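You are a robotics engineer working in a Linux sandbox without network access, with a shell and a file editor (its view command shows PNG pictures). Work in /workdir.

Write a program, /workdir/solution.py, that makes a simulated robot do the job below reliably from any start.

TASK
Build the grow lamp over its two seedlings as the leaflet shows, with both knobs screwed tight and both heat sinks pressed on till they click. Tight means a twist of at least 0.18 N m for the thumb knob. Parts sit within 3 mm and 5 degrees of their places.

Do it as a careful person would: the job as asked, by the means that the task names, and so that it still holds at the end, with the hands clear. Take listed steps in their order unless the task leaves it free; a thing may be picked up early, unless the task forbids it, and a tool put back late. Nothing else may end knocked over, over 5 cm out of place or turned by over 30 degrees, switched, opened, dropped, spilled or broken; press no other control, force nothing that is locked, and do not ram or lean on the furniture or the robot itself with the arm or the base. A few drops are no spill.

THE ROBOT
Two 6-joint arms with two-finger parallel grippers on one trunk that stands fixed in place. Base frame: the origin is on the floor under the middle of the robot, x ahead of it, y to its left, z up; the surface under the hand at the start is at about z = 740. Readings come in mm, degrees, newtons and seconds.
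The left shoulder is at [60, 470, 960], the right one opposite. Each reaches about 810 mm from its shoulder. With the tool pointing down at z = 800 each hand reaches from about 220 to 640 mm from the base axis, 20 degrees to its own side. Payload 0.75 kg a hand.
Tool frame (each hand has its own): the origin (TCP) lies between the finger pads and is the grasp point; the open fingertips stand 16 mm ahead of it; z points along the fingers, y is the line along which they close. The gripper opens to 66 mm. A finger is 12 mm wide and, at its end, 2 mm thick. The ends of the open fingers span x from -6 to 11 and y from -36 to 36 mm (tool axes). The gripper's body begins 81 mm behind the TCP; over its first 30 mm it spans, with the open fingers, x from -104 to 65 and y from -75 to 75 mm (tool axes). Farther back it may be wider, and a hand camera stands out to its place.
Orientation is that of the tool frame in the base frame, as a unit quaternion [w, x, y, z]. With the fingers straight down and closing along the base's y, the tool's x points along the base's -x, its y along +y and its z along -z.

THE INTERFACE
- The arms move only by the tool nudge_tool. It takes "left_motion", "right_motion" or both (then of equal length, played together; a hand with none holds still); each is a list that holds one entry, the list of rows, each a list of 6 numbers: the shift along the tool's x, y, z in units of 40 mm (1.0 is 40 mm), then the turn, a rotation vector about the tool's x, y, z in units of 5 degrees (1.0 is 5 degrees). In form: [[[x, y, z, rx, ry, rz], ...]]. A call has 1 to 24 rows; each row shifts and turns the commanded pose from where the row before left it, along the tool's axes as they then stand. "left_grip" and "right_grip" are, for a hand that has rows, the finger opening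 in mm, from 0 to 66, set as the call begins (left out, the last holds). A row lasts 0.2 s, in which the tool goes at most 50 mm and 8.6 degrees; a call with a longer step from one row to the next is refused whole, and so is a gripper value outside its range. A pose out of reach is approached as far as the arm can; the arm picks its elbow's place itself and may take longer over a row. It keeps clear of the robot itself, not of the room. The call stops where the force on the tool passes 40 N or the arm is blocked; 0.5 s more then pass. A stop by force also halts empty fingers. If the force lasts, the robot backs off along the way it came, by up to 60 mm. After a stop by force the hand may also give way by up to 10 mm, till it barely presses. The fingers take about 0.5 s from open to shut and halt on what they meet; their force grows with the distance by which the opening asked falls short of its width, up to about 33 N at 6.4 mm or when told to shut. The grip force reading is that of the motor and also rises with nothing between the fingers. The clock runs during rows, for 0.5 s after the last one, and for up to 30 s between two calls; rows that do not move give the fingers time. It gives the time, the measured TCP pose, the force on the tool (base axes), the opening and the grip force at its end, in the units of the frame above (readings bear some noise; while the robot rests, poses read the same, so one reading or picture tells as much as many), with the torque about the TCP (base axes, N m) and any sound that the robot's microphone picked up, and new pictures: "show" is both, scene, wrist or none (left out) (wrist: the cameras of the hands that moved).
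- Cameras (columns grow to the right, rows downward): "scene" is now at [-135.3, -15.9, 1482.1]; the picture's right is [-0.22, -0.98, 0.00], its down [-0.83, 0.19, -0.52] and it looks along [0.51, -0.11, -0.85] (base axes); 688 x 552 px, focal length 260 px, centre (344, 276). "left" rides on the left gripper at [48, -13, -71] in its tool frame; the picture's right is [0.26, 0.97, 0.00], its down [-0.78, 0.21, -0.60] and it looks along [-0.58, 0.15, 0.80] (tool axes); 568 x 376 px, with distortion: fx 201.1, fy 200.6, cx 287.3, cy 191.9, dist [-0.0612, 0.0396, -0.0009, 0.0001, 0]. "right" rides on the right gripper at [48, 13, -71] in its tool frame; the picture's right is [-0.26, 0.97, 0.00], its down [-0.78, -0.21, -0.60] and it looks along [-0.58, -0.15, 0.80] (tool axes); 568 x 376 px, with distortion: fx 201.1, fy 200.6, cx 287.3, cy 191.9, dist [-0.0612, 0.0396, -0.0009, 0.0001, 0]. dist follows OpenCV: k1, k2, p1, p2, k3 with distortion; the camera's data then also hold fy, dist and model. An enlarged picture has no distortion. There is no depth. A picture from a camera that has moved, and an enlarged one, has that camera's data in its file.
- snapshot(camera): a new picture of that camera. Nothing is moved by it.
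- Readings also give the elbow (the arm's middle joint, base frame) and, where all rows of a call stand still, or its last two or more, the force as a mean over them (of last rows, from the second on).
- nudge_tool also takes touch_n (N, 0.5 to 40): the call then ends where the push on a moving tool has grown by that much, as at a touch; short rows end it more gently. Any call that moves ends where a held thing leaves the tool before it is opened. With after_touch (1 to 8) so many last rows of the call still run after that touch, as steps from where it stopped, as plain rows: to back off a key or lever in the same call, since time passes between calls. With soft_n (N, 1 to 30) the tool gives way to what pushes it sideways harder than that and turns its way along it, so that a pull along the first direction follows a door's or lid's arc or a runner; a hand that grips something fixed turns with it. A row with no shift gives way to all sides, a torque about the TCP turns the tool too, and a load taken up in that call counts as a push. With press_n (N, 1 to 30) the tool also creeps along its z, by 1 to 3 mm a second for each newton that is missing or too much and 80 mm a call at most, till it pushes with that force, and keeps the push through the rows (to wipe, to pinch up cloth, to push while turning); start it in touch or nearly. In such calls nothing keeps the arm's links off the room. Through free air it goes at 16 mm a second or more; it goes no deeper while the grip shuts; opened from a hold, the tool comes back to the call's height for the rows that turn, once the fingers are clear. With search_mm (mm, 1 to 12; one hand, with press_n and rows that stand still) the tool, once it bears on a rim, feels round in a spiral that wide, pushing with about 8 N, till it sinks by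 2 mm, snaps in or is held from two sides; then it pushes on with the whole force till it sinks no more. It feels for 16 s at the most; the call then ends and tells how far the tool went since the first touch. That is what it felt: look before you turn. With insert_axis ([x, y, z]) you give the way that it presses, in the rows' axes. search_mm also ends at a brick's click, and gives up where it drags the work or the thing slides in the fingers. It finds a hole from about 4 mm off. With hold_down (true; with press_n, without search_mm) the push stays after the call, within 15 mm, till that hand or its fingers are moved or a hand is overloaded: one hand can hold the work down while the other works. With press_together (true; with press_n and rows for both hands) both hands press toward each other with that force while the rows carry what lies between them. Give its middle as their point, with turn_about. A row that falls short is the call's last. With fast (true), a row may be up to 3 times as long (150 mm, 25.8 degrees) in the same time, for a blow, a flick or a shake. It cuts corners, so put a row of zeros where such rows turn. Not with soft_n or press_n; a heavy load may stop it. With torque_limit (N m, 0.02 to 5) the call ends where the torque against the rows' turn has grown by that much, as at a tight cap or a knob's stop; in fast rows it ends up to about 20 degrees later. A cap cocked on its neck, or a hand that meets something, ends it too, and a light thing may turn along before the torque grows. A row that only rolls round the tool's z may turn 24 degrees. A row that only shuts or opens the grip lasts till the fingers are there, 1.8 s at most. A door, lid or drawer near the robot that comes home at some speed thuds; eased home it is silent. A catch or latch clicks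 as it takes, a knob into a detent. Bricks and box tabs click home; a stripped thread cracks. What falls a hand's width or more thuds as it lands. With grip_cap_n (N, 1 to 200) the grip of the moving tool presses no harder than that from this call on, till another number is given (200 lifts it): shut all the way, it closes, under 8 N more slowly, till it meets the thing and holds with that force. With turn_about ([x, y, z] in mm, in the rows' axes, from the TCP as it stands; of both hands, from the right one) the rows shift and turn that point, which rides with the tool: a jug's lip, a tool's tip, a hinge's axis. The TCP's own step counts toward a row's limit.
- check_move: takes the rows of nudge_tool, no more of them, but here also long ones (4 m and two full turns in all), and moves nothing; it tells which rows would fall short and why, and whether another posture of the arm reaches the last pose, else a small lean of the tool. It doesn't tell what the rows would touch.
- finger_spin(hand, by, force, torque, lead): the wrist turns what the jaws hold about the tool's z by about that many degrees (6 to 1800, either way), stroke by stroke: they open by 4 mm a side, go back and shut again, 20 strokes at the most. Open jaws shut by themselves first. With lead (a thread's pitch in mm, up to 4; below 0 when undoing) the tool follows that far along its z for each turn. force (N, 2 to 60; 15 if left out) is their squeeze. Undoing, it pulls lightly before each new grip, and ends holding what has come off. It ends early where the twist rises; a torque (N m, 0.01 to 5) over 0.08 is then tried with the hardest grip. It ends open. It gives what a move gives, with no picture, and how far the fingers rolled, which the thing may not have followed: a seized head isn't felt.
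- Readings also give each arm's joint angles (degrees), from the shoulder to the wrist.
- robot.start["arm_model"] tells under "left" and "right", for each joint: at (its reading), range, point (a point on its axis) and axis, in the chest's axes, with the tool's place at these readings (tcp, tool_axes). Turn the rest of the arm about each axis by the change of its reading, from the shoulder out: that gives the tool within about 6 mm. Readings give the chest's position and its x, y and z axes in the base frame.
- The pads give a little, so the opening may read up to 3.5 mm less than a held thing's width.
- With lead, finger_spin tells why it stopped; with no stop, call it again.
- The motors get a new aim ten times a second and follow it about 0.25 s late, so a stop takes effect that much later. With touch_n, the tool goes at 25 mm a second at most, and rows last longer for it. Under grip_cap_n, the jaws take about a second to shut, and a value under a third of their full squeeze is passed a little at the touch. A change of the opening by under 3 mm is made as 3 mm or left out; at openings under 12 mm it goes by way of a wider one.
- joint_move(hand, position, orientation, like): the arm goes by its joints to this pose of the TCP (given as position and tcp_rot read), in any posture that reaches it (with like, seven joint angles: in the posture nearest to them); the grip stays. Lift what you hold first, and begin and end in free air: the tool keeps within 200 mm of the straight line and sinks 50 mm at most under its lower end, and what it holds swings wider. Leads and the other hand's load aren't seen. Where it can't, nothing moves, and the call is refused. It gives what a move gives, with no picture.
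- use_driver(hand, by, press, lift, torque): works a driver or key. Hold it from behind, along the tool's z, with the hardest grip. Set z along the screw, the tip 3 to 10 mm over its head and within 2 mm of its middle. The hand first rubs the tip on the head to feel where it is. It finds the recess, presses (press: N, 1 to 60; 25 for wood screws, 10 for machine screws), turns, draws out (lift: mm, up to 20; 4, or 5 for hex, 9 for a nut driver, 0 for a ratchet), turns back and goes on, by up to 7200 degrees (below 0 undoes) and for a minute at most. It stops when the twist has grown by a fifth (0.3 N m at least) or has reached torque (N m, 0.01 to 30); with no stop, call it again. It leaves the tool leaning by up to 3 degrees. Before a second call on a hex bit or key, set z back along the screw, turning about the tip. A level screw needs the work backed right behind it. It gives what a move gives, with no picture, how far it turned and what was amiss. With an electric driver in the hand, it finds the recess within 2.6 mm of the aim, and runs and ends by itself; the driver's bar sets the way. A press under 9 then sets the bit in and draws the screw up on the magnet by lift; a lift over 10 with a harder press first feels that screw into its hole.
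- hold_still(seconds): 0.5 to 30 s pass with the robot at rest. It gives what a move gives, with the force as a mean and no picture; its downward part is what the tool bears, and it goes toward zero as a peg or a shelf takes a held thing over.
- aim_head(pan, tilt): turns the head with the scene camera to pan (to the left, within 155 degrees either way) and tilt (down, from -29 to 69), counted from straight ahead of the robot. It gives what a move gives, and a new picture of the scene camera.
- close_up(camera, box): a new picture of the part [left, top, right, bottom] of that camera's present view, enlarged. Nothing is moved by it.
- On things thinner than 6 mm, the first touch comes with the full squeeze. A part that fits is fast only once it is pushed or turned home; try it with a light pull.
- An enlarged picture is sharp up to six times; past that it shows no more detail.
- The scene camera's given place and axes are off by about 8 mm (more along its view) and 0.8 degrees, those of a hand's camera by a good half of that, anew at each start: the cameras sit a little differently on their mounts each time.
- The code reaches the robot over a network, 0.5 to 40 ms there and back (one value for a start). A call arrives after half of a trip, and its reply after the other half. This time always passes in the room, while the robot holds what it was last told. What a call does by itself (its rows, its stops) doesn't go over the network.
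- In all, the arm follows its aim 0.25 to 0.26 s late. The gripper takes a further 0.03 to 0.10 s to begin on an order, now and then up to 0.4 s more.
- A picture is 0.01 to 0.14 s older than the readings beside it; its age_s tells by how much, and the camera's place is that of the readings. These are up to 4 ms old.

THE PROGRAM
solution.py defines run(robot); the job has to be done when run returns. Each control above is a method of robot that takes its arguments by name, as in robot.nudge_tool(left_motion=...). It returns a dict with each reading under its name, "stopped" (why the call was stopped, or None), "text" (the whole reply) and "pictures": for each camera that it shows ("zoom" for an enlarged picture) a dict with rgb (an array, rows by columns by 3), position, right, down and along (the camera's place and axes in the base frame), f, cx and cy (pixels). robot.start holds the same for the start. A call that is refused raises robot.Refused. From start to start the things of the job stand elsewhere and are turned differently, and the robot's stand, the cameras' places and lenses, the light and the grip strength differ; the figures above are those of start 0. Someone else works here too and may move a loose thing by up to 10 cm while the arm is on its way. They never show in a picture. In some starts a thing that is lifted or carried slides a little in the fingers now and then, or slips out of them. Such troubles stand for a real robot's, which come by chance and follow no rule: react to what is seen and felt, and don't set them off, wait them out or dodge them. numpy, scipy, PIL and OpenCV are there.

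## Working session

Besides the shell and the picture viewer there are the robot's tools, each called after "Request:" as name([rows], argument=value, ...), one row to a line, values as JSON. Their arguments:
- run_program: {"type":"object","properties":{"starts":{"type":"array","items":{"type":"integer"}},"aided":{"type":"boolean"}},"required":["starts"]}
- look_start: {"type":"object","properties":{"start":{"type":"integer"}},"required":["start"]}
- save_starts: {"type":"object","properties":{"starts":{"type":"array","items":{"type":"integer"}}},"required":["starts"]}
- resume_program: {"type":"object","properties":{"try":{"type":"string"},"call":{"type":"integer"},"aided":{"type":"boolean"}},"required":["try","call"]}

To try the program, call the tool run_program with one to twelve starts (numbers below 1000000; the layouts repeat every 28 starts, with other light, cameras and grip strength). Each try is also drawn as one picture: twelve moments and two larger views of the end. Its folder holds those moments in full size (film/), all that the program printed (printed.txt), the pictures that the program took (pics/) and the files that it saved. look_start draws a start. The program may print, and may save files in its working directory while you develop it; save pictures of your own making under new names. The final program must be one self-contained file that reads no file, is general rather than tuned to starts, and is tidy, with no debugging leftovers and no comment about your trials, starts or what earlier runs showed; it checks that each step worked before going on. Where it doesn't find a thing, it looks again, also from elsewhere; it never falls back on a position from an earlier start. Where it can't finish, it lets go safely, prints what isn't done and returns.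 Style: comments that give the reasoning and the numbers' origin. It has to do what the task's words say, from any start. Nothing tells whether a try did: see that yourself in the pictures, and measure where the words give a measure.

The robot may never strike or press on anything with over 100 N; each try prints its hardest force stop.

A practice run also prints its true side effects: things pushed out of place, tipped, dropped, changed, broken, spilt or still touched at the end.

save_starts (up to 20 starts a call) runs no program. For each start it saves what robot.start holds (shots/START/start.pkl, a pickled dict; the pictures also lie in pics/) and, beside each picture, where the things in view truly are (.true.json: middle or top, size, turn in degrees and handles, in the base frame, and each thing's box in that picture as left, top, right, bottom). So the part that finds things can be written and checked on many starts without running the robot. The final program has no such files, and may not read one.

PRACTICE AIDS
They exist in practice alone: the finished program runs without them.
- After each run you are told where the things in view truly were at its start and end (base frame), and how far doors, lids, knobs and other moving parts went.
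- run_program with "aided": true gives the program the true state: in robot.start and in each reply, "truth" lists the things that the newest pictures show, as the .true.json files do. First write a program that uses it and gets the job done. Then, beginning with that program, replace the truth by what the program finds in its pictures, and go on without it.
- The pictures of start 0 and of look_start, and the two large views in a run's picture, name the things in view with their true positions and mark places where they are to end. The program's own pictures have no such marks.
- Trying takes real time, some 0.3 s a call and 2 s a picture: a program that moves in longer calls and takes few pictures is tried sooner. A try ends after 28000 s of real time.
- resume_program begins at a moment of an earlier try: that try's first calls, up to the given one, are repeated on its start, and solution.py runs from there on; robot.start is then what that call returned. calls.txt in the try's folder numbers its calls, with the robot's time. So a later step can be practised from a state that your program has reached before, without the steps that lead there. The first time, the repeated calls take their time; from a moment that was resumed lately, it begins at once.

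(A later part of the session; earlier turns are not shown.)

```bash
cd /workdir; ls; wc -l src/*.py
```

```text
build.sh
dev
lay.py
pics
runs
shots
solution.py
src
start0
    92 src/00_head.py
   145 src/10_shapes.py
   142 src/15_parts.py
   172 src/20_vision.py
   196 src/30_arm.py
   233 src/40_rig.py
   216 src/45_survey.py
   204 src/50_plan.py
   250 src/55_handling.py
   295 src/60_job.py
  1945 total
```

```bash
cd /workdir; cat src/00_head.py src/10_shapes.py src/15_parts.py
```

```text
import itertools
import re

import cv2
import numpy as np
from scipy import ndimage
from scipy.optimize import least_squares
from scipy.spatial.transform import Rotation

inv = np.linalg.inv
norm = np.linalg.norm
TABLE = 740.0  # height of the work top (task text)
UP = np.array([0.0, 0.0, 1.0])


class Trouble(Exception):
    """A step did not work out."""


# ---------------------------------------------------------------- poses (mm, degrees)

def turn(vector):
    return cv2.Rodrigues(np.radians(np.asarray(vector, float)))[0]


def turn_of(rot):
    return np.degrees(Rotation.from_matrix(rot).as_rotvec())


def pose(at=(0, 0, 0), by=(0, 0, 0)):
    """4x4 pose from a position and a rotation (vector or matrix)."""
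    m = np.eye(4)
    m[:3, :3] = by if np.ndim(by) == 2 else turn(by)
    m[:3, 3] = at
    return m


def apply(m, points):
    return np.asarray(points) @ m[:3, :3].T + m[:3, 3]


def shifted(m, by):
    return pose(by) @ m


def raised(m, height):
    return shifted(m, height * UP)


def yaw_of(m):
    return np.degrees(np.arctan2(m[1, 0], m[0, 0]))


def tilt_of(m):
    return np.degrees(np.arccos(np.clip(m[2, 2], -1, 1)))


def upright(at, yaw=0.0):
    return pose(at, (0, 0, yaw))


def standing(m):
    return upright(m[:3, 3], yaw_of(m))


def swivel(point, angle):
    """A turn about the upright line through a point."""
    return upright(point, angle) @ pose(-np.asarray(point))


def wrap(angle, period=360.0):
    return (angle + period / 2) % period - period / 2


def between(a, b, part):
    """The pose that part of the straight way from a to b."""
    return pose(a[:3, 3] + part * (b[:3, 3] - a[:3, 3]),
                turn(part * turn_of(b[:3, :3] @ a[:3, :3].T)) @ a[:3, :3])


def span_of(a, b):
    """The length of that way; a degree of turn counts as 5 mm."""
    return max(norm(b[:3, 3] - a[:3, 3]), 5 * norm(turn_of(a[:3, :3].T @ b[:3, :3])))


def tool_pose(at, heading=0.0, lean=0.0):
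    """Fingers down, then leant towards heading; they close level, across the heading.

    The hand camera looks along the heading. With a positive lean it hangs under the fingers.
    """
    return pose(at, turn((0, 0, heading)) @ turn((0, 180 - lean, 0)))


# ---------------------------------------------------------------- shapes

# In Lab: the direction in which each colour differs from the table and the other parts.
BLACK, WHITE, GREEN, BLUE = (-1, 0, 0), (0.6, 0, -0.8), (-0.3, -0.95, 0), (-0.5, 0, -0.87)
PINK, CLAY, WOOD, STEEL = (0, 0.87, -0.5), (-0.45, 0.85, 0.25), (-0.7, 0.3, 0.65), (0, 0, 0)


class Edges:
    """Edge samples: place, direction, outward direction, expected colour step, weight."""

    def __init__(self, table):
        self.table = table
        self.at, self.along, self.out, self.hue = (table[:, i:i + 3] for i in (0, 3, 6, 9))
        self.weight = table[:, 12]

    def only(self, keep):
        return Edges(self.table[keep])


class Solid:
    """A profile swept round an upright axis, or round a rectangle of half sizes core.

    The profile runs counter-clockwise in (radius, height). Each point carries the weight of its ring of
    edges where that is an outline and where it is a crease, and that of the side edges up to the next point.
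    lobes is the height of eight waves round it; bevel is how much its rounded corners lack.
    """

    def __init__(self, hue, profile, at=(0, 0), core=None, spacing=2.5, lobes=0.0, bevel=0.0):
        self.hue, self.at, self.core = hue, np.array([*at, 0.0]), core
        self.spacing, self.lobes, self.bevel = spacing, lobes, bevel
        self.profile = np.array([[*point, 0, 0, 0][:5] for point in profile], float)
        self.corner = self.profile[:, :2].min(0) - 0.2
        cells = np.round((self.profile[:, :2] - self.corner) * 10).astype(np.int32)
        filled = cv2.fillPoly(np.zeros(cells.max(0)[::-1] + 3, np.uint8), [cells], 1)
        self.filled = cv2.erode(filled, np.ones((3, 3), np.uint8)) > 0
        self.hull = np.vstack([self.ring(r, z)[0] + self.at for r, z in self.profile[:, :2] if r > 0])

    def radius(self, points):
        x, y = points[..., 0] - self.at[0], points[..., 1] - self.at[1]
        if self.core is None:
            return np.hypot(x, y) - (self.lobes and self.lobes * np.cos(8 * np.arctan2(y, x)))
        return np.maximum(np.maximum(np.abs(x) - self.core[0], np.abs(y) - self.core[1]), 0)

    def contains(self, points):
        rows, columns = self.filled.shape
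        r = np.clip((np.maximum(self.radius(points), 0.2) - self.corner[0]) * 10 + 0.5, 0, columns - 1)
        z = np.clip((points[..., 2] - self.corner[1]) * 10 + 0.5, 0, rows - 1)
        return self.filled[z.astype(int), r.astype(int)]

    def ring(self, r, z):
        """Points round the solid and the level outward direction at each."""
        if self.core is None:
            angle = np.linspace(0, 2 * np.pi, max(12, int(2 * np.pi * r / self.spacing)), endpoint=False)
            out = np.column_stack([np.cos(angle), np.sin(angle), 0 * angle])
            points = (r + self.lobes * np.cos(8 * angle))[:, None] * out + z * UP
            out = np.cross(np.roll(points, -1, 0) - np.roll(points, 1, 0), UP) if self.lobes else out
            return points, out / norm(out, axis=1)[:, None]
        points, outs = [], []
        for axis, sign in itertools.product((0, 1), (-1, 1)):
            half = self.core[1 - axis] + r
            count = max(3, int(2 * half / self.spacing))
            out = np.tile(sign * np.eye(3)[axis], (count, 1))
            points.append((self.core[axis] + r) * out + z * UP
                          + np.outer(np.linspace(-half, half, count + 2)[1:-1], np.eye(3)[1 - axis]))
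            outs.append(out)
        return np.vstack(points), np.vstack(outs)

    def edges(self, eye):
        """Rows of edge samples that face the eye; an edge is an outline where only one of its faces does."""
        eye, rows = eye - self.at, [np.zeros((0, 13))]

        def add(points, along, first, second, outline, crease):
            facing = sum(((eye - points) * face).sum(1) > 0 for face in (first, second))
            weight = np.choose(facing, [0, outline, crease])
            rows.append(np.column_stack([points + self.at, along + 0 * points, first + second + 0 * points,
                                         np.outer(facing == 1, self.hue), weight])[weight > 0])

        run = np.roll(self.profile[:, :2], -1, 0) - self.profile[:, :2]
        normals = run[:, ::-1] * (1, -1) / norm(run, axis=1)[:, None]
        for i, (r, z, outline, crease, side) in enumerate(self.profile):
            (nr, nz), (dr, dz) = normals[i], run[i]
            if outline or crease:
                points, out = self.ring(r, z)
                add(points, np.cross(UP, out), normals[i - 1, 0] * out + normals[i - 1, 1] * UP, nr * out + nz * UP,
                    outline, crease)
            if not side:
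                continue
            part = np.linspace(0, 1, max(2, int(norm(run[i]) / self.spacing)) + 2)[1:-1, None]
            if self.core is not None:
                for sx, sy in itertools.product((-1, 1), (-1, 1)):
                    out = np.array([sx, sy, 0])
                    points = out * (*self.core, 0) + (r + part * dr - self.bevel) * out + (z + part * dz) * UP
                    add(points, dr * out + dz * UP, np.array([sx * nr, 0, nz]), np.array([0, sy * nr, nz]), side,
                        0.3 * side)
                continue
            grazing = (r - nz * (eye[2] - z) / nr) / np.hypot(*eye[:2])
            for sign in (-1, 1) if abs(grazing) < 0.9 else ():
                angle = np.arctan2(eye[1], eye[0]) + sign * np.arccos(grazing)
                out = np.array([np.cos(angle), np.sin(angle), 0])
                row = np.r_[dr * out + dz * UP, nr * out + nz * UP, self.hue, side]
                rows.append(np.column_stack([self.at + (r + part * dr) * out + (z + part * dz) * UP,
                                             np.tile(row, (len(part), 1))]))
        return np.vstack(rows)


class Shape:
    """Solids with upright bores (x, y, radius) through them. The origin is the middle of the foot."""

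    def __init__(self, *solids, bores=()):
        self.solids, self.bores = solids, bores
        self.hull = np.vstack([solid.hull for solid in solids])
        self.low, self.high = self.hull.min(0) - 0.5, self.hull.max(0) + 0.5

    def contains(self, points, hue=None):
        inside = np.zeros(points.shape[:-1], bool)
        for solid in self.solids:
            if hue is None or solid.hue == hue:
                inside |= solid.contains(points)
        for x, y, r in self.bores:
            inside &= np.hypot(points[..., 0] - x, points[..., 1] - y) > r + 0.1
        return inside

    def hides(self, points, eye, hue=None, sign=1):
        """Whether the shape lies on the way from each point to the eye (sign -1: behind the point)."""
        ray = sign * (eye - points) / norm(eye - points, axis=1)[:, None] + 1e-9
        ends = np.sort([(self.low - points) / ray, (self.high - points) / ray], axis=0)
        enter, leave = np.maximum(ends[0].max(1), 0.8), ends[1].min(1)
        hit = enter < leave
        depth = enter[hit, None] + np.outer((leave - enter)[hit], np.linspace(0, 1, 40) ** 1.5)
        hit[hit] = self.contains(points[hit, None] + depth[..., None] * ray[hit, None], hue).any(1)
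        return hit

    def edges(self, eye):
        tables = []
        for solid in self.solids:
            edges = Edges(solid.edges(eye))
            # An outline that lies over more of the same colour is only a crease.
            own = edges.hue.any(1) & self.hides(edges.at + 0.5 * edges.out, eye, solid.hue, -1)
            edges.hue[own] = 0
            edges.weight[own] *= 0.4
            tables.append(edges.table)
        edges = Edges(np.vstack(tables))
        return edges.only(~self.hides(edges.at + 0.1 * edges.out, eye))



# ---------------------------------------------------------------- the parts (sizes measured in close-ups)

HOLE, STUD = 52.0, 118.0  # from the lamp's middle to its big holes and to its posts
PLATE, SHOULDER, POST_TOP, BAR_TOP = 14.5, 140.0, 164.0, 14.0


class Kind:
    """A sort of part: its shape, and how it is gripped.

    symmetry is the turn that leaves it looking the same (0: round); keyed says that its turn counts at its
    place. tip is the lowest height on it that the fingertips may go to; headings and offsets list the grips.
    fill is how much of its picture must have its colour; thread how far it has to be screwed down.
    Any part may slide 10 mm in the fingers and still be held, and one that is gripped low by slide mm more.
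    """

    def __init__(self, name, shape, symmetry=0, keyed=False, width=0.0, tip=0.0, headings=range(0, 360, 15),
                 offsets=(0,), force=200, bulk=None, fill=0.5, thread=0.0, slide=0.0):
        self.name, self.shape, self.symmetry, self.keyed = name, shape, symmetry, keyed
        self.width, self.tip, self.headings, self.offsets, self.force = width, tip, headings, offsets, force
        self.bulk = [solid.hull for solid in shape.solids + ((bulk,) if bulk else ())]
        self.height = max(hull[:, 2].max() for hull in self.bulk)
        self.radius = norm(shape.hull[:, :2], axis=1).max()
        self.fill, self.thread, self.slide = fill, thread, slide
        self.opening = min(66.0, width + 20)
        self.hover = self.height - tip + 12  # how far above the grip the open fingers are clear of it
        self.per_mm = np.degrees(1 / max(shape.high[0], 25))  # the turn that moves its ends by 1 mm
        self.surround = 35 if name == "bar" else shape.high[0] * 1.25 + 15  # how much round its place is looked at

    def grip(self, heading, lean, offset=0.0):
        """The tool's pose in the part's frame. The pads bear 9 mm ahead of the TCP and end 16 mm ahead of it."""
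        c, s = np.cos(np.radians(lean)), np.sin(np.radians(lean))
        return upright((0, 0, 0), heading) @ tool_pose((-offset - 9 * s, 0, self.tip + 16 * c + 6 * s), 0, lean)


BASE = Kind("base", Shape(
    Solid(WHITE, [(0, 0), (3.6, 0), (6, 2.4, .4), (6, PLATE - 2.4, .4), (3.6, PLATE, .4), (0, PLATE)],
          core=(130, 44), spacing=6),
    Solid(WHITE, [(5.8, 14), (9, 14), (9, 20.5, .2, .2), (5.8, 20.5, .2, .3)], core=(90, 33), spacing=6),
    *[Solid(BLACK, [(10.3, 10), (14.3, 10), (14.3, PLATE, 1, 1, 1), (14.3, 38, 1, .5), (12.3, 38, 0, .3),
                    (10.3, 36, 0, .3)], (x, 0), (0, 0)) for x in (-STUD, STUD)]), 180)

SAUCER = Kind("saucer", Shape(
    Solid(GREEN, [(0, 0), (7.3, 0), (8, 1, 1), (8, 12.2, 1), (7.2, 13, 1), (5.3, 13, 0, .3), (5.3, 2.5), (0, 2.5)],
          core=(87, 30), spacing=4),
    *[Solid(GREEN, [(21.4, 2.5, 0, .2), (24, 2.5, 0, .2), (24, 12.5, .7, .7), (21.4, 12.5, .7, .7)], (x, 0))
      for x in (-HOLE, HOLE)],
    Solid(GREEN, [(0, 2.5), (6, 2.5), (6, 33.3, .4, .3), (0, 34)], core=(0, 9.5))),
    180, True, width=12, tip=14, headings=(90, 270))

# Only the pot is fitted in pictures, but its leaves take room. It is thin plastic, so the grip is capped.
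POT = Kind("pot", Shape(
    Solid(CLAY, [(0, 0), (20.1, 0, 1, 0, 1), (24.3, 38.5), (26.2, 38.5, 1, .3, 1), (26.2, 50.5, 1, .5),
                 (24.1, 50.5, 0, 1), (24.1, 46), (0, 46)])),
    width=52.4, tip=33, force=15, fill=0.12, bulk=Solid(GREEN, [(0, 50), (30, 50), (30, 80), (0, 80)]))

POST = Kind("post", Shape(
    Solid(STEEL, [(0, 0), (9.7, .3, 1, .5), (10, 1, 0, 0, .5), (10, SHOULDER - 1), (9.7, SHOULDER - .3, 1, .5),
                  (9, SHOULDER), (0, SHOULDER)], core=(0, 0), bevel=0.28),
    Solid(STEEL, [(0, SHOULDER), (3.9, SHOULDER, 0, 0, .5), (3.9, 162, .3, 0, .5), (2.95, POST_TOP, 1, .5),
                  (0, POST_TOP)], spacing=1.2)),
    90, True, width=20, tip=105, headings=(0, 90, 180, 270), slide=22)

HOLDER = Kind("post holder", Shape(
    Solid(WOOD, [(0, 0), (5, 0, 1), (5, 10, 1, .3), (0, 10)], core=(17, 53), spacing=4),
    *[Solid(WOOD, [(11.7, 9), (16.7, 9, 0, 0, .5), (16.7, 28, .5, .5), (11.7, 28, 0, .7)], (0, y), (0, 0))
      for y in (-33, 33)]), 180, fill=0.3)

BAR_BORES = [(sign * x, 0, r) for sign in (-1, 1) for x, r in ((HOLE, 18.2), (STUD, 4.2))]
BAR = Kind("bar", Shape(
    Solid(WHITE, [(0, 0), (5, 0, .7, 0, .5), (5, BAR_TOP, .7, .3), (0, BAR_TOP)], core=(129, 21), spacing=5),
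    *[Solid(WHITE, [(r, 0, .3, .3), (r + 2, 0), (r + 2, BAR_TOP), (r, BAR_TOP, 1, 1)], (x, y), spacing=1 + r / 12)
      for x, y, r in BAR_BORES], bores=BAR_BORES),
    180, True, width=52, tip=1.5, headings=(0, 180), offsets=(0, 30, 60, 90, 115))

KNOB = Kind("knob", Shape(
    Solid(BLACK, [(0, 0), (9, 0, 1, .5, 1), (9, 15), (0, 15)], spacing=1.5),
    Solid(BLACK, [(0, 13.5), (13.8, 13.5, 1, .2), (13.8, 24.8, 1, .2), (12.6, 26, 1, .2), (0, 26)],
          spacing=1.2, lobes=0.7)),
    45, width=28.5, tip=11, thread=7)

SHADE = Kind("shade", Shape(
    Solid(BLACK, [(14, 0), (16.4, 0, 1), (17.9, 1.5, 1, 0, 1), (17.9, 26), (23, 26, 1, .2, 1), (23, 37, 1, .4),
                  (20, 37, 0, .2, 1), (20, 42.5, 1, .2), (18.5, 44, 1, .4), (14.5, 44, 0, .3), (13.3, 42.8, 0, .3),
                  (13.3, 36), (8.8, 36, .5, .3), (8.8, 26, .5, .3)])),
    width=46, tip=27.5)

MODULE = Kind("light module", Shape(
    Solid(PINK, [(0, 0), (12, 0, 1), (13, 1, 1, 0, 1), (13, 17, 1, .2), (12, 18, 1, .2), (9, 18, 0, 1),
                 (6, 18, 0, 1), (3, 18, 0, 1), (0, 18)], spacing=2)),
    width=26, tip=9)

SINK = Kind("heat sink", Shape(
    Solid(BLUE, [(0, 17), (20.4, 17), (20.4, 0), (24, 0, 1, .5, 1), (24, 22, 1, .3), (0, 22)]),
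    *[Solid(BLUE, [(0, 21), (1, 21, 0, 0, .3), (1, 31, .7, .4), (0, 31)], (6 * i, 0), (0, half - 1), spacing=3.5)
      for i, half in enumerate((14, 19.7, 22.6, 23.6, 22.6, 19.7, 14), -3)]),
    180, True, width=48, tip=4)

# The shut fingertips press on top of the fins, across them so that they can't wedge between two.
FINS = Kind("heat sink", SINK.shape, width=-20, tip=31, headings=[h % 360 for h in range(-45, 226, 15) if not 45 < h < 135])

# Sections of one finger: z, x from and to, y from and to (outwards from its pad); tool axes.
FINGER = [(17, -6.5, 7.5, 0, 3), (-25, -17, 19, 1.5, 20), (-50, -24, 26, 3, 29), (-64, -28, 30, 4, 31)]


def finger_sections(gap, side):
    return np.array([[(x, side * (gap / 2 + y), z) for x in (x0, x1) for y in (y0, y1)]
                     for z, x0, x1, y0, y1 in FINGER], float)


def grid(*spans, pitch=14.0):
    """Points that fill a box."""
    return np.array(list(itertools.product(*[np.linspace(a, b, int(np.ceil((b - a) / pitch)) + 1) for a, b in spans])))


# The gripper behind its fingers, with some room to spare: finger rail, camera bracket, camera, motor.
BODY = np.vstack([grid((-36, 36), (-80, 80), (-74, -74)), grid((-24, 24), (-80, 80), (-112, -112)),
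                  grid((-109, -36), (-48, 48), (-76, -76)), grid((-109, -109), (-48, 48), (-140, -90)),
                  grid((40, 70), (-36, 36), (-60, -60)), grid((72, 72), (-36, 36), (-115, -74)),
                  grid((45, 45), (-42, 42), (-225, -120))])


def gripper_points(gap):
    """The fingers' last 6 mm are left out: they go close to the table, whose height is known only that well."""
    corners = np.array([finger_sections(gap, side) for side in (-1, 1)])
    fingers = np.linspace(corners[:, :-1], corners[:, 1:], 4).reshape(-1, 3)
    return np.vstack([np.minimum(fingers, (np.inf, np.inf, 10)), BODY])


class Thing:
    """A part as last seen."""

    def __init__(self, kind, m):
        self.kind, self.pose = kind, m
        self.measured = self.fitted = False  # seen by a hand's camera; built in
        self.seen_from = 1000.0  # the camera's distance when it was last measured as a place for another part
        self.turned, self.twists = 0, []  # how far a knob has been screwed, and the twists felt on the way

    @property
    def at(self):
        return self.pose[:3, 3]
```

```bash
cd /workdir; cat src/20_vision.py src/30_arm.py
```

```text
# ---------------------------------------------------------------- pictures and outline fitting

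SEEN = 0.45  # the share of an outline that must lie on edges; a wrong match gets about 0.3


def camera_pose(picture):
    u, _, v = np.linalg.svd(np.column_stack([picture["right"], picture["down"], picture["along"]]))
    return pose(picture["position"], u @ v)


def jogged(m, step, frame):
    """The pose m moved by a step (shifts, turns) given in that frame of the part."""
    return m @ frame @ pose(step[:3], step[3:]) @ inv(frame)


class View:
    """An enlarged (so undistorted) picture, with the camera's pose and whatever blocks its sight."""

    def __init__(self, picture, camera):
        self.rgb = picture["rgb"]
        self.lab = cv2.cvtColor(self.rgb.astype(np.float32) / 255, cv2.COLOR_RGB2Lab)
        self.f = picture["f"]
        self.middle = np.array([picture["cx"], picture["cy"]]) - 0.5
        self.size = np.array(self.rgb.shape[1::-1])
        self.camera = camera
        self.blocked = np.zeros(self.rgb.shape[:2], np.uint8)

    def pixels(self, points, camera=None):
        seen = apply(inv(self.camera if camera is None else camera), points)
        return self.middle + self.f * seen[..., :2] / np.maximum(seen[..., 2:], 5.0)

    def block(self, corners):
        """Mark the picture of a convex body as not to be trusted."""
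        hull = cv2.convexHull(np.clip(self.pixels(corners), -2e4, 2e4).astype(np.int32))
        cv2.fillConvexPoly(self.blocked, hull, 1)

    def open_at(self, uv):
        x, y = np.clip(np.round(uv), 0, self.size - 1).astype(int).T
        return (uv > 3).all(1) & (uv < self.size - 4).all(1) & (self.blocked[y, x] == 0)

    def on_plane(self, uv, height):
        ray = self.camera[:3, :3] @ np.append((np.asarray(uv) - self.middle) / self.f, 1)
        return self.camera[:3, 3] + ray * (height - self.camera[2, 3]) / ray[2]

    def scale(self, point):
        """Pixels per mm at that point."""
        return self.f / max(apply(inv(self.camera), point)[2], 20.0)

    def outline(self, shape, m, others=()):
        """The edges of the shape at pose m that this view shows: samples, pixels, outward normals."""
        eye = self.camera[:3, 3]
        edges = shape.edges(apply(inv(m), eye))
        points = apply(m, edges.at)
        uv = self.pixels(points)
        keep = self.open_at(uv)
        for other, where in others:
            keep[keep] = ~other.hides(apply(inv(where), points[keep]), apply(inv(where), eye))
        edges, points, uv = edges.only(keep), points[keep], uv[keep]
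        along = self.pixels(points + 0.05 * edges.along @ m[:3, :3].T) - uv
        normal = along[:, ::-1] * (1, -1) / (norm(along, axis=1)[:, None] + 1e-9)
        outward = self.pixels(points + 0.05 * edges.out @ m[:3, :3].T) - uv
        return edges, uv, normal * np.where((normal * outward).sum(1) < 0, -1, 1)[:, None]

    def find_edges(self, edges, uv, normal, span):
        """Look span pixels either way along each normal; gives the offsets and strengths of the best steps."""
        steps = np.arange(-span - 2, span + 2.01, 0.5)
        profile = 0
        for aside in (-2, -1, 0, 1, 2):
            at = (uv + aside * normal[:, ::-1] * (1, -1))[:, None] + steps[:, None] * normal[:, None]
            profile = profile + cv2.remap(self.lab, at.astype(np.float32), None, cv2.INTER_LINEAR,
                                          borderMode=cv2.BORDER_REPLICATE) / 5
        change, steps = profile[:, :-4] - profile[:, 4:], steps[2:-2]
        # Against other things a part's colour says which way the step must go; a crease may go either way.
        strength = np.where(edges.hue.any(1)[:, None], np.maximum((change * edges.hue[:, None]).sum(2), 0),
                            norm(change, axis=2))
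        peak = np.zeros(strength.shape, bool)
        peak[:, 1:-1] = (strength[:, 1:-1] >= strength[:, 2:]) & (strength[:, 1:-1] > strength[:, :-2])
        best = np.clip((np.sqrt(strength) * peak * np.exp(-(steps / span) ** 2)).argmax(1), 1, len(steps) - 2)
        a, b, c = (strength[np.arange(len(uv)), best + k] for k in (-1, 0, 1))
        offset = steps[best] + 0.25 * np.clip((a - c) / np.minimum(a - 2 * b + c, -1e-6), -2, 2)
        return offset, b * peak[np.arange(len(uv)), best]

    def search(self, shape, m, extent, others=(), frame=np.eye(4), budget=5000):
        """Try a grid of poses within extent of m (steps as in jogged); gives the best score and pose."""
        edges, uv, normal = self.outline(shape, m, others)
        if len(uv) < 8:
            return 0.0, m
        few = slice(None, None, len(uv) // 160 + 1)
        edges, uv, normal, extent = edges.only(few), uv[few], normal[few], np.array(extent, float)
        # The grid is as fine as the budget allows, and the picture is blurred to match it.
        travel = extent * [np.percentile(norm(self.pixels(apply(jogged(m, d, frame), edges.at)) - uv, axis=1), 80)
                           for d in np.eye(6)]
        pitch = 1.5
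        while np.prod(2 * np.round(travel / pitch) + 1) > budget:
            pitch *= 1.15
        counts = np.round(travel / pitch).astype(int)
        grid = np.array(list(itertools.product(*[np.arange(-n, n + 1) / max(n, 1) for n in counts])))
        moves = grid * extent
        turned = apply(inv(frame), edges.at) @ Rotation.from_rotvec(-moves[:, 3:], degrees=True).as_matrix()
        shrink = max(1.0, pitch / 2)
        small = cv2.resize(cv2.GaussianBlur(self.lab, (0, 0), 0.45 * pitch), None, fx=1 / shrink, fy=1 / shrink)
        gx, gy = (cv2.Sobel(small, cv2.CV_32F, dx, 1 - dx) * pitch / shrink / 6 for dx in (1, 0))
        cells = np.clip((self.pixels(apply(m @ frame, turned + moves[:, None, :3])) + 0.5) / shrink, 0,
                        np.array(small.shape[1::-1]) - 1).astype(int)
        score = np.zeros(len(moves))
        for i, ((c, s), hue, weight) in enumerate(zip(normal, edges.hue, edges.weight)):
            x, y = gx[cells[:, i, 1], cells[:, i, 0]], gy[cells[:, i, 1], cells[:, i, 0]]
            step = np.maximum(-(c * x + s * y) @ hue, 0) if hue.any() else norm(c * x + s * y, axis=1)
            score += weight * np.tanh(np.maximum(step - norm(c * y - s * x, axis=1), 0) / 5)
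        score *= (1 - 0.03 * (grid ** 2).sum(1)) / (edges.weight.sum() + 3)
        best = jogged(m, moves[score.argmax()], frame)
        if pitch > 3.5:
            return self.search(shape, best, extent * np.minimum(1.7 / np.maximum(counts, 1), 0.7), others, frame)
        return score.max(), best


def edge_weights(edges, offset, strength, span):
    """Faint edges and those far off the outline count for little."""
    return edges.weight * np.clip(strength / 8, 0, 1) / (1 + (offset / (0.3 * span)) ** 2) ** 2


def fit(views, shape, start, freedom, spans=(2.5, 1.5, 1.0, 0.7), others=(), prior=None, frame=np.eye(4)):
    """Refine a pose till the shape's edges lie on those in the views.

    freedom is how far the pose may be from the prior (steps as in jogged), spans how far
    edges are sought in each round (mm). Gives the pose, the matched share of the outline and the covariance.
    """
    m, prior, stiffness = start, start if prior is None else prior, np.diag(1 / np.square(freedom, dtype=float))
    for span_mm in spans:
        found = []
        for view in views:
            edges, uv, normal = view.outline(shape, m, others)
            if len(uv):
                span = max(2.0, span_mm * view.scale(m[:3, 3]))
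                offset, strength = view.find_edges(edges, uv, normal, span)
                found.append((view, edges, uv + offset[:, None] * normal, normal, strength, span))
        if not found:
            return m, 0.0, inv(stiffness)
        for _ in range(3):
            drift = inv(prior @ frame) @ m @ frame
            lhs, rhs = stiffness.copy(), -stiffness @ np.r_[drift[:3, 3], turn_of(drift[:3, :3])]
            matched = total = 0
            for view, edges, target, normal, strength, span in found:
                miss = [((view.pixels(apply(jogged(m, d, frame), edges.at)) - target) * normal).sum(1)
                        for d in np.vstack([np.zeros(6), 0.01 * np.eye(6)])]
                slope = (np.column_stack(miss[1:]) - miss[0][:, None]) / 0.01
                # Neighbouring samples err alike, so each is taken as good to half a search span only.
                weight = edge_weights(edges, miss[0], strength, span) / (0.5 * span) ** 2
                lhs += slope.T @ (weight[:, None] * slope)
                rhs -= slope.T @ (weight * miss[0])
                matched += edges.weight[(np.abs(miss[0]) < 0.55 * span) & (strength > 2.5)].sum()
                total += edges.weight.sum()
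            step = np.linalg.solve(lhs, rhs)
            m, share = jogged(m, step, frame), matched / (total + 3)
    return m, share, inv(lhs)



def locate(views, shape, m, extent, freedom, others=(), frame=np.eye(4)):
    """Search the first view within extent of m, then fit in all; gives what fit gives."""
    count = int(np.ceil(extent[5] / 12))  # the outline is worked out anew every 24 degrees
    yaws = (np.arange(count) * 2 + 1 - count) * extent[5] / count if count else [0]
    extent = (*extent[:5], extent[5] / max(count, 1))
    _, start = max((views[0].search(shape, jogged(m, (0, 0, 0, 0, 0, yaw), frame), extent, others, frame)
                    for yaw in yaws), key=lambda found: found[0])
    # The prior keeps the height and tilt that are expected, at the place and turn that were found.
    drift = inv(m @ frame) @ start @ frame
    prior = jogged(m, (*drift[:2, 3], 0, 0, 0, yaw_of(drift)), frame)
    pixel = 1 / views[0].scale(start[:3, 3])
    return fit(views, shape, start, freedom, np.maximum((1.6, 1.1, 0.7, 0.6), np.array((6, 4, 3, 2.5)) * pixel),
               others, prior, frame)

# ---------------------------------------------------------------- the arms

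UPPER_ARM, FOREARM, HAND = np.array([60.0, 0.0, 300.0]), 300.0, 199.8  # from arm_model
JOINT_LOW = np.array([-170, -100, 2, -170, -100, -170.0])  # arm_model's ranges, less a margin
JOINT_HIGH = np.array([170, 69, 172, 170, 120, 170.0])
STRETCH = 598.0  # shoulder to wrist; the links add up to 606, and the aim must be free to lead
# Degrees by which a joint sags below its aim, and by which it trails it while it slides (fitted to the readings).
# The second rows are the growth of each per metre of reach.
SAG = np.array([[0, 0, 0.3, 0, 0.1, 0], [0, 2.7, 0, 0, 0, 0]])
FRICTION = np.array([[0.11, 0.3, 0.38, 0.16, 0.21, 0.21], [0, 1.7, 0, 0, 0, 0]])
STIFFNESS = np.array([43, 265, 227, 78, 37, 10.4])  # N m per radian, from the forces read while pressing


def about_y(angle):
    c, s = np.cos(np.radians(angle)), np.sin(np.radians(angle))
    return np.array([[c, 0, s], [0, 1, 0], [-s, 0, c]])


def about_z(angle):
    c, s = np.cos(np.radians(angle)), np.sin(np.radians(angle))
    return np.array([[c, -s, 0], [s, c, 0], [0, 0, 1]])


class Arm:
    """One arm. Poses given to it and read from it are true ones, with the joints' zero errors taken out.

    The controller's aim can't be read, and it wanders by 0.4 mm a call. So it is tracked here, led by the
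    joints' sag and friction, and put right after each free move from where the joints have come to rest.
    """

    def __init__(self, rig, name):
        self.rig, self.name = rig, name
        self.sign = 1 if name == "right" else -1
        model = rig.robot.start["arm_model"][name]
        self.shoulder = np.array(model["point"][1]) + np.round(rig.robot.start["chest position"])
        self.zero = np.zeros(6)  # true joint angles less read ones
        self.way = np.zeros(6)  # -1 to 1: which way each joint last slid
        self.read(rig.robot.start)
        self.plan, self.aim = self.q, self.aim_for(self.q)  # where the joints should be; what the controller is told
        self.lens = rig.robot.start["pictures"][name]
        self.nominal_mount = inv(self.tool) @ camera_pose(self.lens)
        self.mount = self.nominal_mount
        self.opening = 66.0
        self.load = self.hold = None  # the thing in the fingers, and its pose in the tool's frame
        self.source = None  # where it stood, and the grip that took it

    def chain(self, q):
        """Joint points, joint axes and tool pose at these angles."""
        s = self.sign
        swing = about_z(s * q[0])
        elbow = self.shoulder + swing @ about_y(q[1]) @ UPPER_ARM
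        fore = swing @ about_y(q[1] + q[2])
        wrist = elbow + FOREARM * fore[:, 2]
        hand = fore @ about_z(s * q[3]) @ about_y(q[4])
        points = np.array([self.shoulder, self.shoulder, elbow, wrist, wrist, wrist])
        axes = np.array([s * UP, swing[:, 1], swing[:, 1], s * fore[:, 2], hand[:, 1], s * hand[:, 2]])
        return points, axes, pose(wrist + HAND * hand[:, 2], hand @ about_z(s * q[5]))

    def solve(self, m):
        """Joint angles for a pose, elbow up and wrist bent down; out of reach, the arm is stretched."""
        x, y, z = m[:3, 3] - HAND * m[:3, 2] - self.shoulder
        upper, span = norm(UPPER_ARM), norm([x, y, z])
        bend = np.arccos(np.clip((span ** 2 - upper ** 2 - FOREARM ** 2) / (2 * upper * FOREARM), -1, 1))
        lift = np.arctan2(np.hypot(x, y), z) - np.arctan2(FOREARM * np.sin(bend), upper + FOREARM * np.cos(bend))
        crook = np.arctan2(UPPER_ARM[0], UPPER_ARM[2])
        swing, q1, q2 = np.degrees([np.arctan2(y, x), lift - crook, bend + crook])
        r = (about_z(swing) @ about_y(q1 + q2)).T @ m[:3, :3]
        q3, q4, q5 = np.degrees([np.arctan2(r[1, 2], r[0, 2]), np.arccos(np.clip(r[2, 2], -1, 1)),
                                 np.arctan2(r[2, 1], -r[2, 0])])
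        return np.array([self.sign * swing, q1, q2, self.sign * q3, q4, self.sign * q5])

    def angles(self, m):
        """The read angles at which the tool truly stands at m."""
        return self.solve(m) - self.zero

    def true_pose(self, q):
        return self.chain(q + self.zero)[2]

    def slack(self, m):
        """How far inside its reach (mm) and joint ranges (degrees) the arm is at m; below 0 it can't."""
        if norm(m[:3, 3] - HAND * m[:3, 2] - self.shoulder) > STRETCH + 6:
            return -10.0
        q = self.angles(m)
        span = norm(self.chain(q)[0][3] - self.shoulder)
        # The wrist is kept well bent and the forearm little rolled: a straight wrist flips over.
        return min(STRETCH - span, *(q - JOINT_LOW), *(JOINT_HIGH - q), q[4] - 13, 75 - abs(q[3]))

    def read(self, reply):
        """Fuse the readings of pose (0.1 mm, 0.12 degrees) and joints (0.1 degrees) into joint angles."""
        q = np.delete(np.array(reply[self.name + "_joint angles"], float), 2)
        w, x, y, z = reply[self.name + "_tcp_rot"]
        points, axes, m = self.chain(q)
        miss = np.r_[(reply[self.name + "_position"] - m[:3, 3]) / 0.1,
                     turn_of(Rotation.from_quat([x, y, z, w]).as_matrix() @ m[:3, :3].T) / 0.12, np.zeros(6)]
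        slope = np.vstack([np.radians(np.cross(axes, m[:3, 3] - points).T) / 0.1, axes.T / 0.12, np.eye(6) / 0.1])
        self.q = q + np.linalg.lstsq(slope, miss, rcond=None)[0]
        self.gap, self.twist = reply[self.name + "_finger_gap"], reply[self.name + "_torque"][2]
        self.push = reply[self.name + "_force"][2]  # upwards; friction alone accounts for up to 8 N of it

    @property
    def tool(self):
        return self.true_pose(self.q)

    def aim_for(self, q):
        reach = norm((self.chain(q)[0][3] - self.shoulder)[:2]) / 1000
        return self.chain(q + (1, reach) @ (self.way * FRICTION - SAG))[2]

    def correct(self, trust):
        """Take that share of each joint's miss as an error of the tracked aim, unless the hand is held up."""
        if self.push < 12:
            self.aim = self.chain(self.solve(self.aim) + trust * np.clip(self.q - self.plan, -1.5, 1.5))[2]

    def send(self, aims, **options):
        """Play a list of aim poses as rows; ends at the first stop and tells why."""
        longest = 126 if options.get("fast") else 42  # a row may turn by 8.6 degrees, a fast one three times that
        aims = [between(a, b, (i + 1) / count) for a, b in zip([self.aim] + aims, aims)
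                for count in [int(span_of(a, b) / longest) + 1] for i in range(count)]
        for first in range(0, len(aims), 24):
            rows, before = [], self.aim
            for aim in aims[first:first + 24]:
                step = inv(before) @ aim
                rows.append([*map(float, step[:3, 3] / 40), *map(float, turn_of(step[:3, :3]) / 5)])
                before = aim
            reply = self.rig.call("nudge_tool", **{self.name + "_motion": [rows], self.name + "_grip": self.opening},
                                  **options)
            stop = reply["stopped"] or ("out of reach" if "out of reach" in reply["text"] else None)
            self.aim = before
            if stop:
                self.plan, self.aim, self.way = self.q, self.chain(self.q)[2], 0 * self.way
            if self.lost_load():
                raise Trouble(f"the {self.load.kind.name} slipped out of the fingers")
            if stop:
                return stop
        return None

    def lost_load(self):
        return self.load is not None and self.gap < self.load.kind.width - 6

    def paced(self, path, pace):
        """The way through these joint angles cut into rows of up to pace mm, easing in and out."""
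        path = np.array([self.plan] + list(path))
        fine = np.vstack([path[:1]] + [np.linspace(a, b, int(np.abs(b - a).max() / 2) + 2)[1:]
                                       for a, b in zip(path, path[1:])])
        poses = [self.chain(q)[2] for q in fine]
        way = np.cumsum([0] + [span_of(a, b) + 1e-6 for a, b in zip(poses, poses[1:])])
        steps = []
        while sum(steps) < way[-1]:
            count = len(steps) + 1
            steps = [min(pace, 4 * 2.2 ** i, 2.5 * 2.0 ** (count - 1 - i)) for i in range(count)]
        marks = np.cumsum(steps) * way[-1] / sum(steps)
        return np.column_stack([np.interp(marks, way, column) for column in fine.T])

    def follow(self, path, pace=30.0, learn=0.6, **options):
        """Go through a list of joint angles (with no pace, one a row). learn is 0 where the hand may touch."""
        start, aims = self.plan, []
        for q in self.paced(path, pace) if pace else path:
            self.plan, self.way = q, np.clip(self.way + (q - self.plan) / 0.03, -1, 1)
            aims.append(self.aim_for(q))
        stop = self.send(aims, **options)
        self.correct(learn * (np.abs(self.way) > 0.9) * (np.abs(self.plan - start) > 0.02))
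        return stop

    def line(self, goal, pace=15.0, learn=0.6):
        """Straight to a pose."""
        here = self.true_pose(self.plan)
        count = int(span_of(here, goal) / 10) + 1
        return self.follow([self.angles(between(here, goal, (i + 1) / count)) for i in range(count)], pace, learn)

    def glide(self, goal, point=(0, 0, 0), side=0.5, spin=1.0):
        """Come down on a pose again and again, till that point of the tool is within side mm of its upright line.

        A joint that sticks may be anywhere in its friction band. So each is made to slide in from one side;
        then a stroke repeats to 0.4 mm, and the arm can go on down with no joint turning back.
        """
        q = self.angles(goal)
        top = self.angles(raised(goal, 12)) - q
        top = np.where(top < 0, -1, 1) * np.maximum(np.abs(top), 0.3)
        for trust in (0.6, 0.5, 0.5, 0.5):
            self.follow([q + part * top for part in (1, 1, 0.55, 0.2, 0)], None, 0)
            self.correct(trust)
            miss = apply(self.tool, point) - apply(goal, point)
            askew = abs(wrap(yaw_of(self.tool) - yaw_of(goal)))
            if self.push > 12 or norm(miss[:2]) < side and abs(miss[2]) < 2.5 and askew < spin:
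                return

    def relax(self):
        """Stop pushing."""
        self.plan, self.way = self.q, 0 * self.way
        self.follow([self.q], None)

    def grip(self, opening, force=200, rows=1):
        self.opening = float(opening)
        self.send([self.aim] * rows, grip_cap_n=force)
        return self.gap
```

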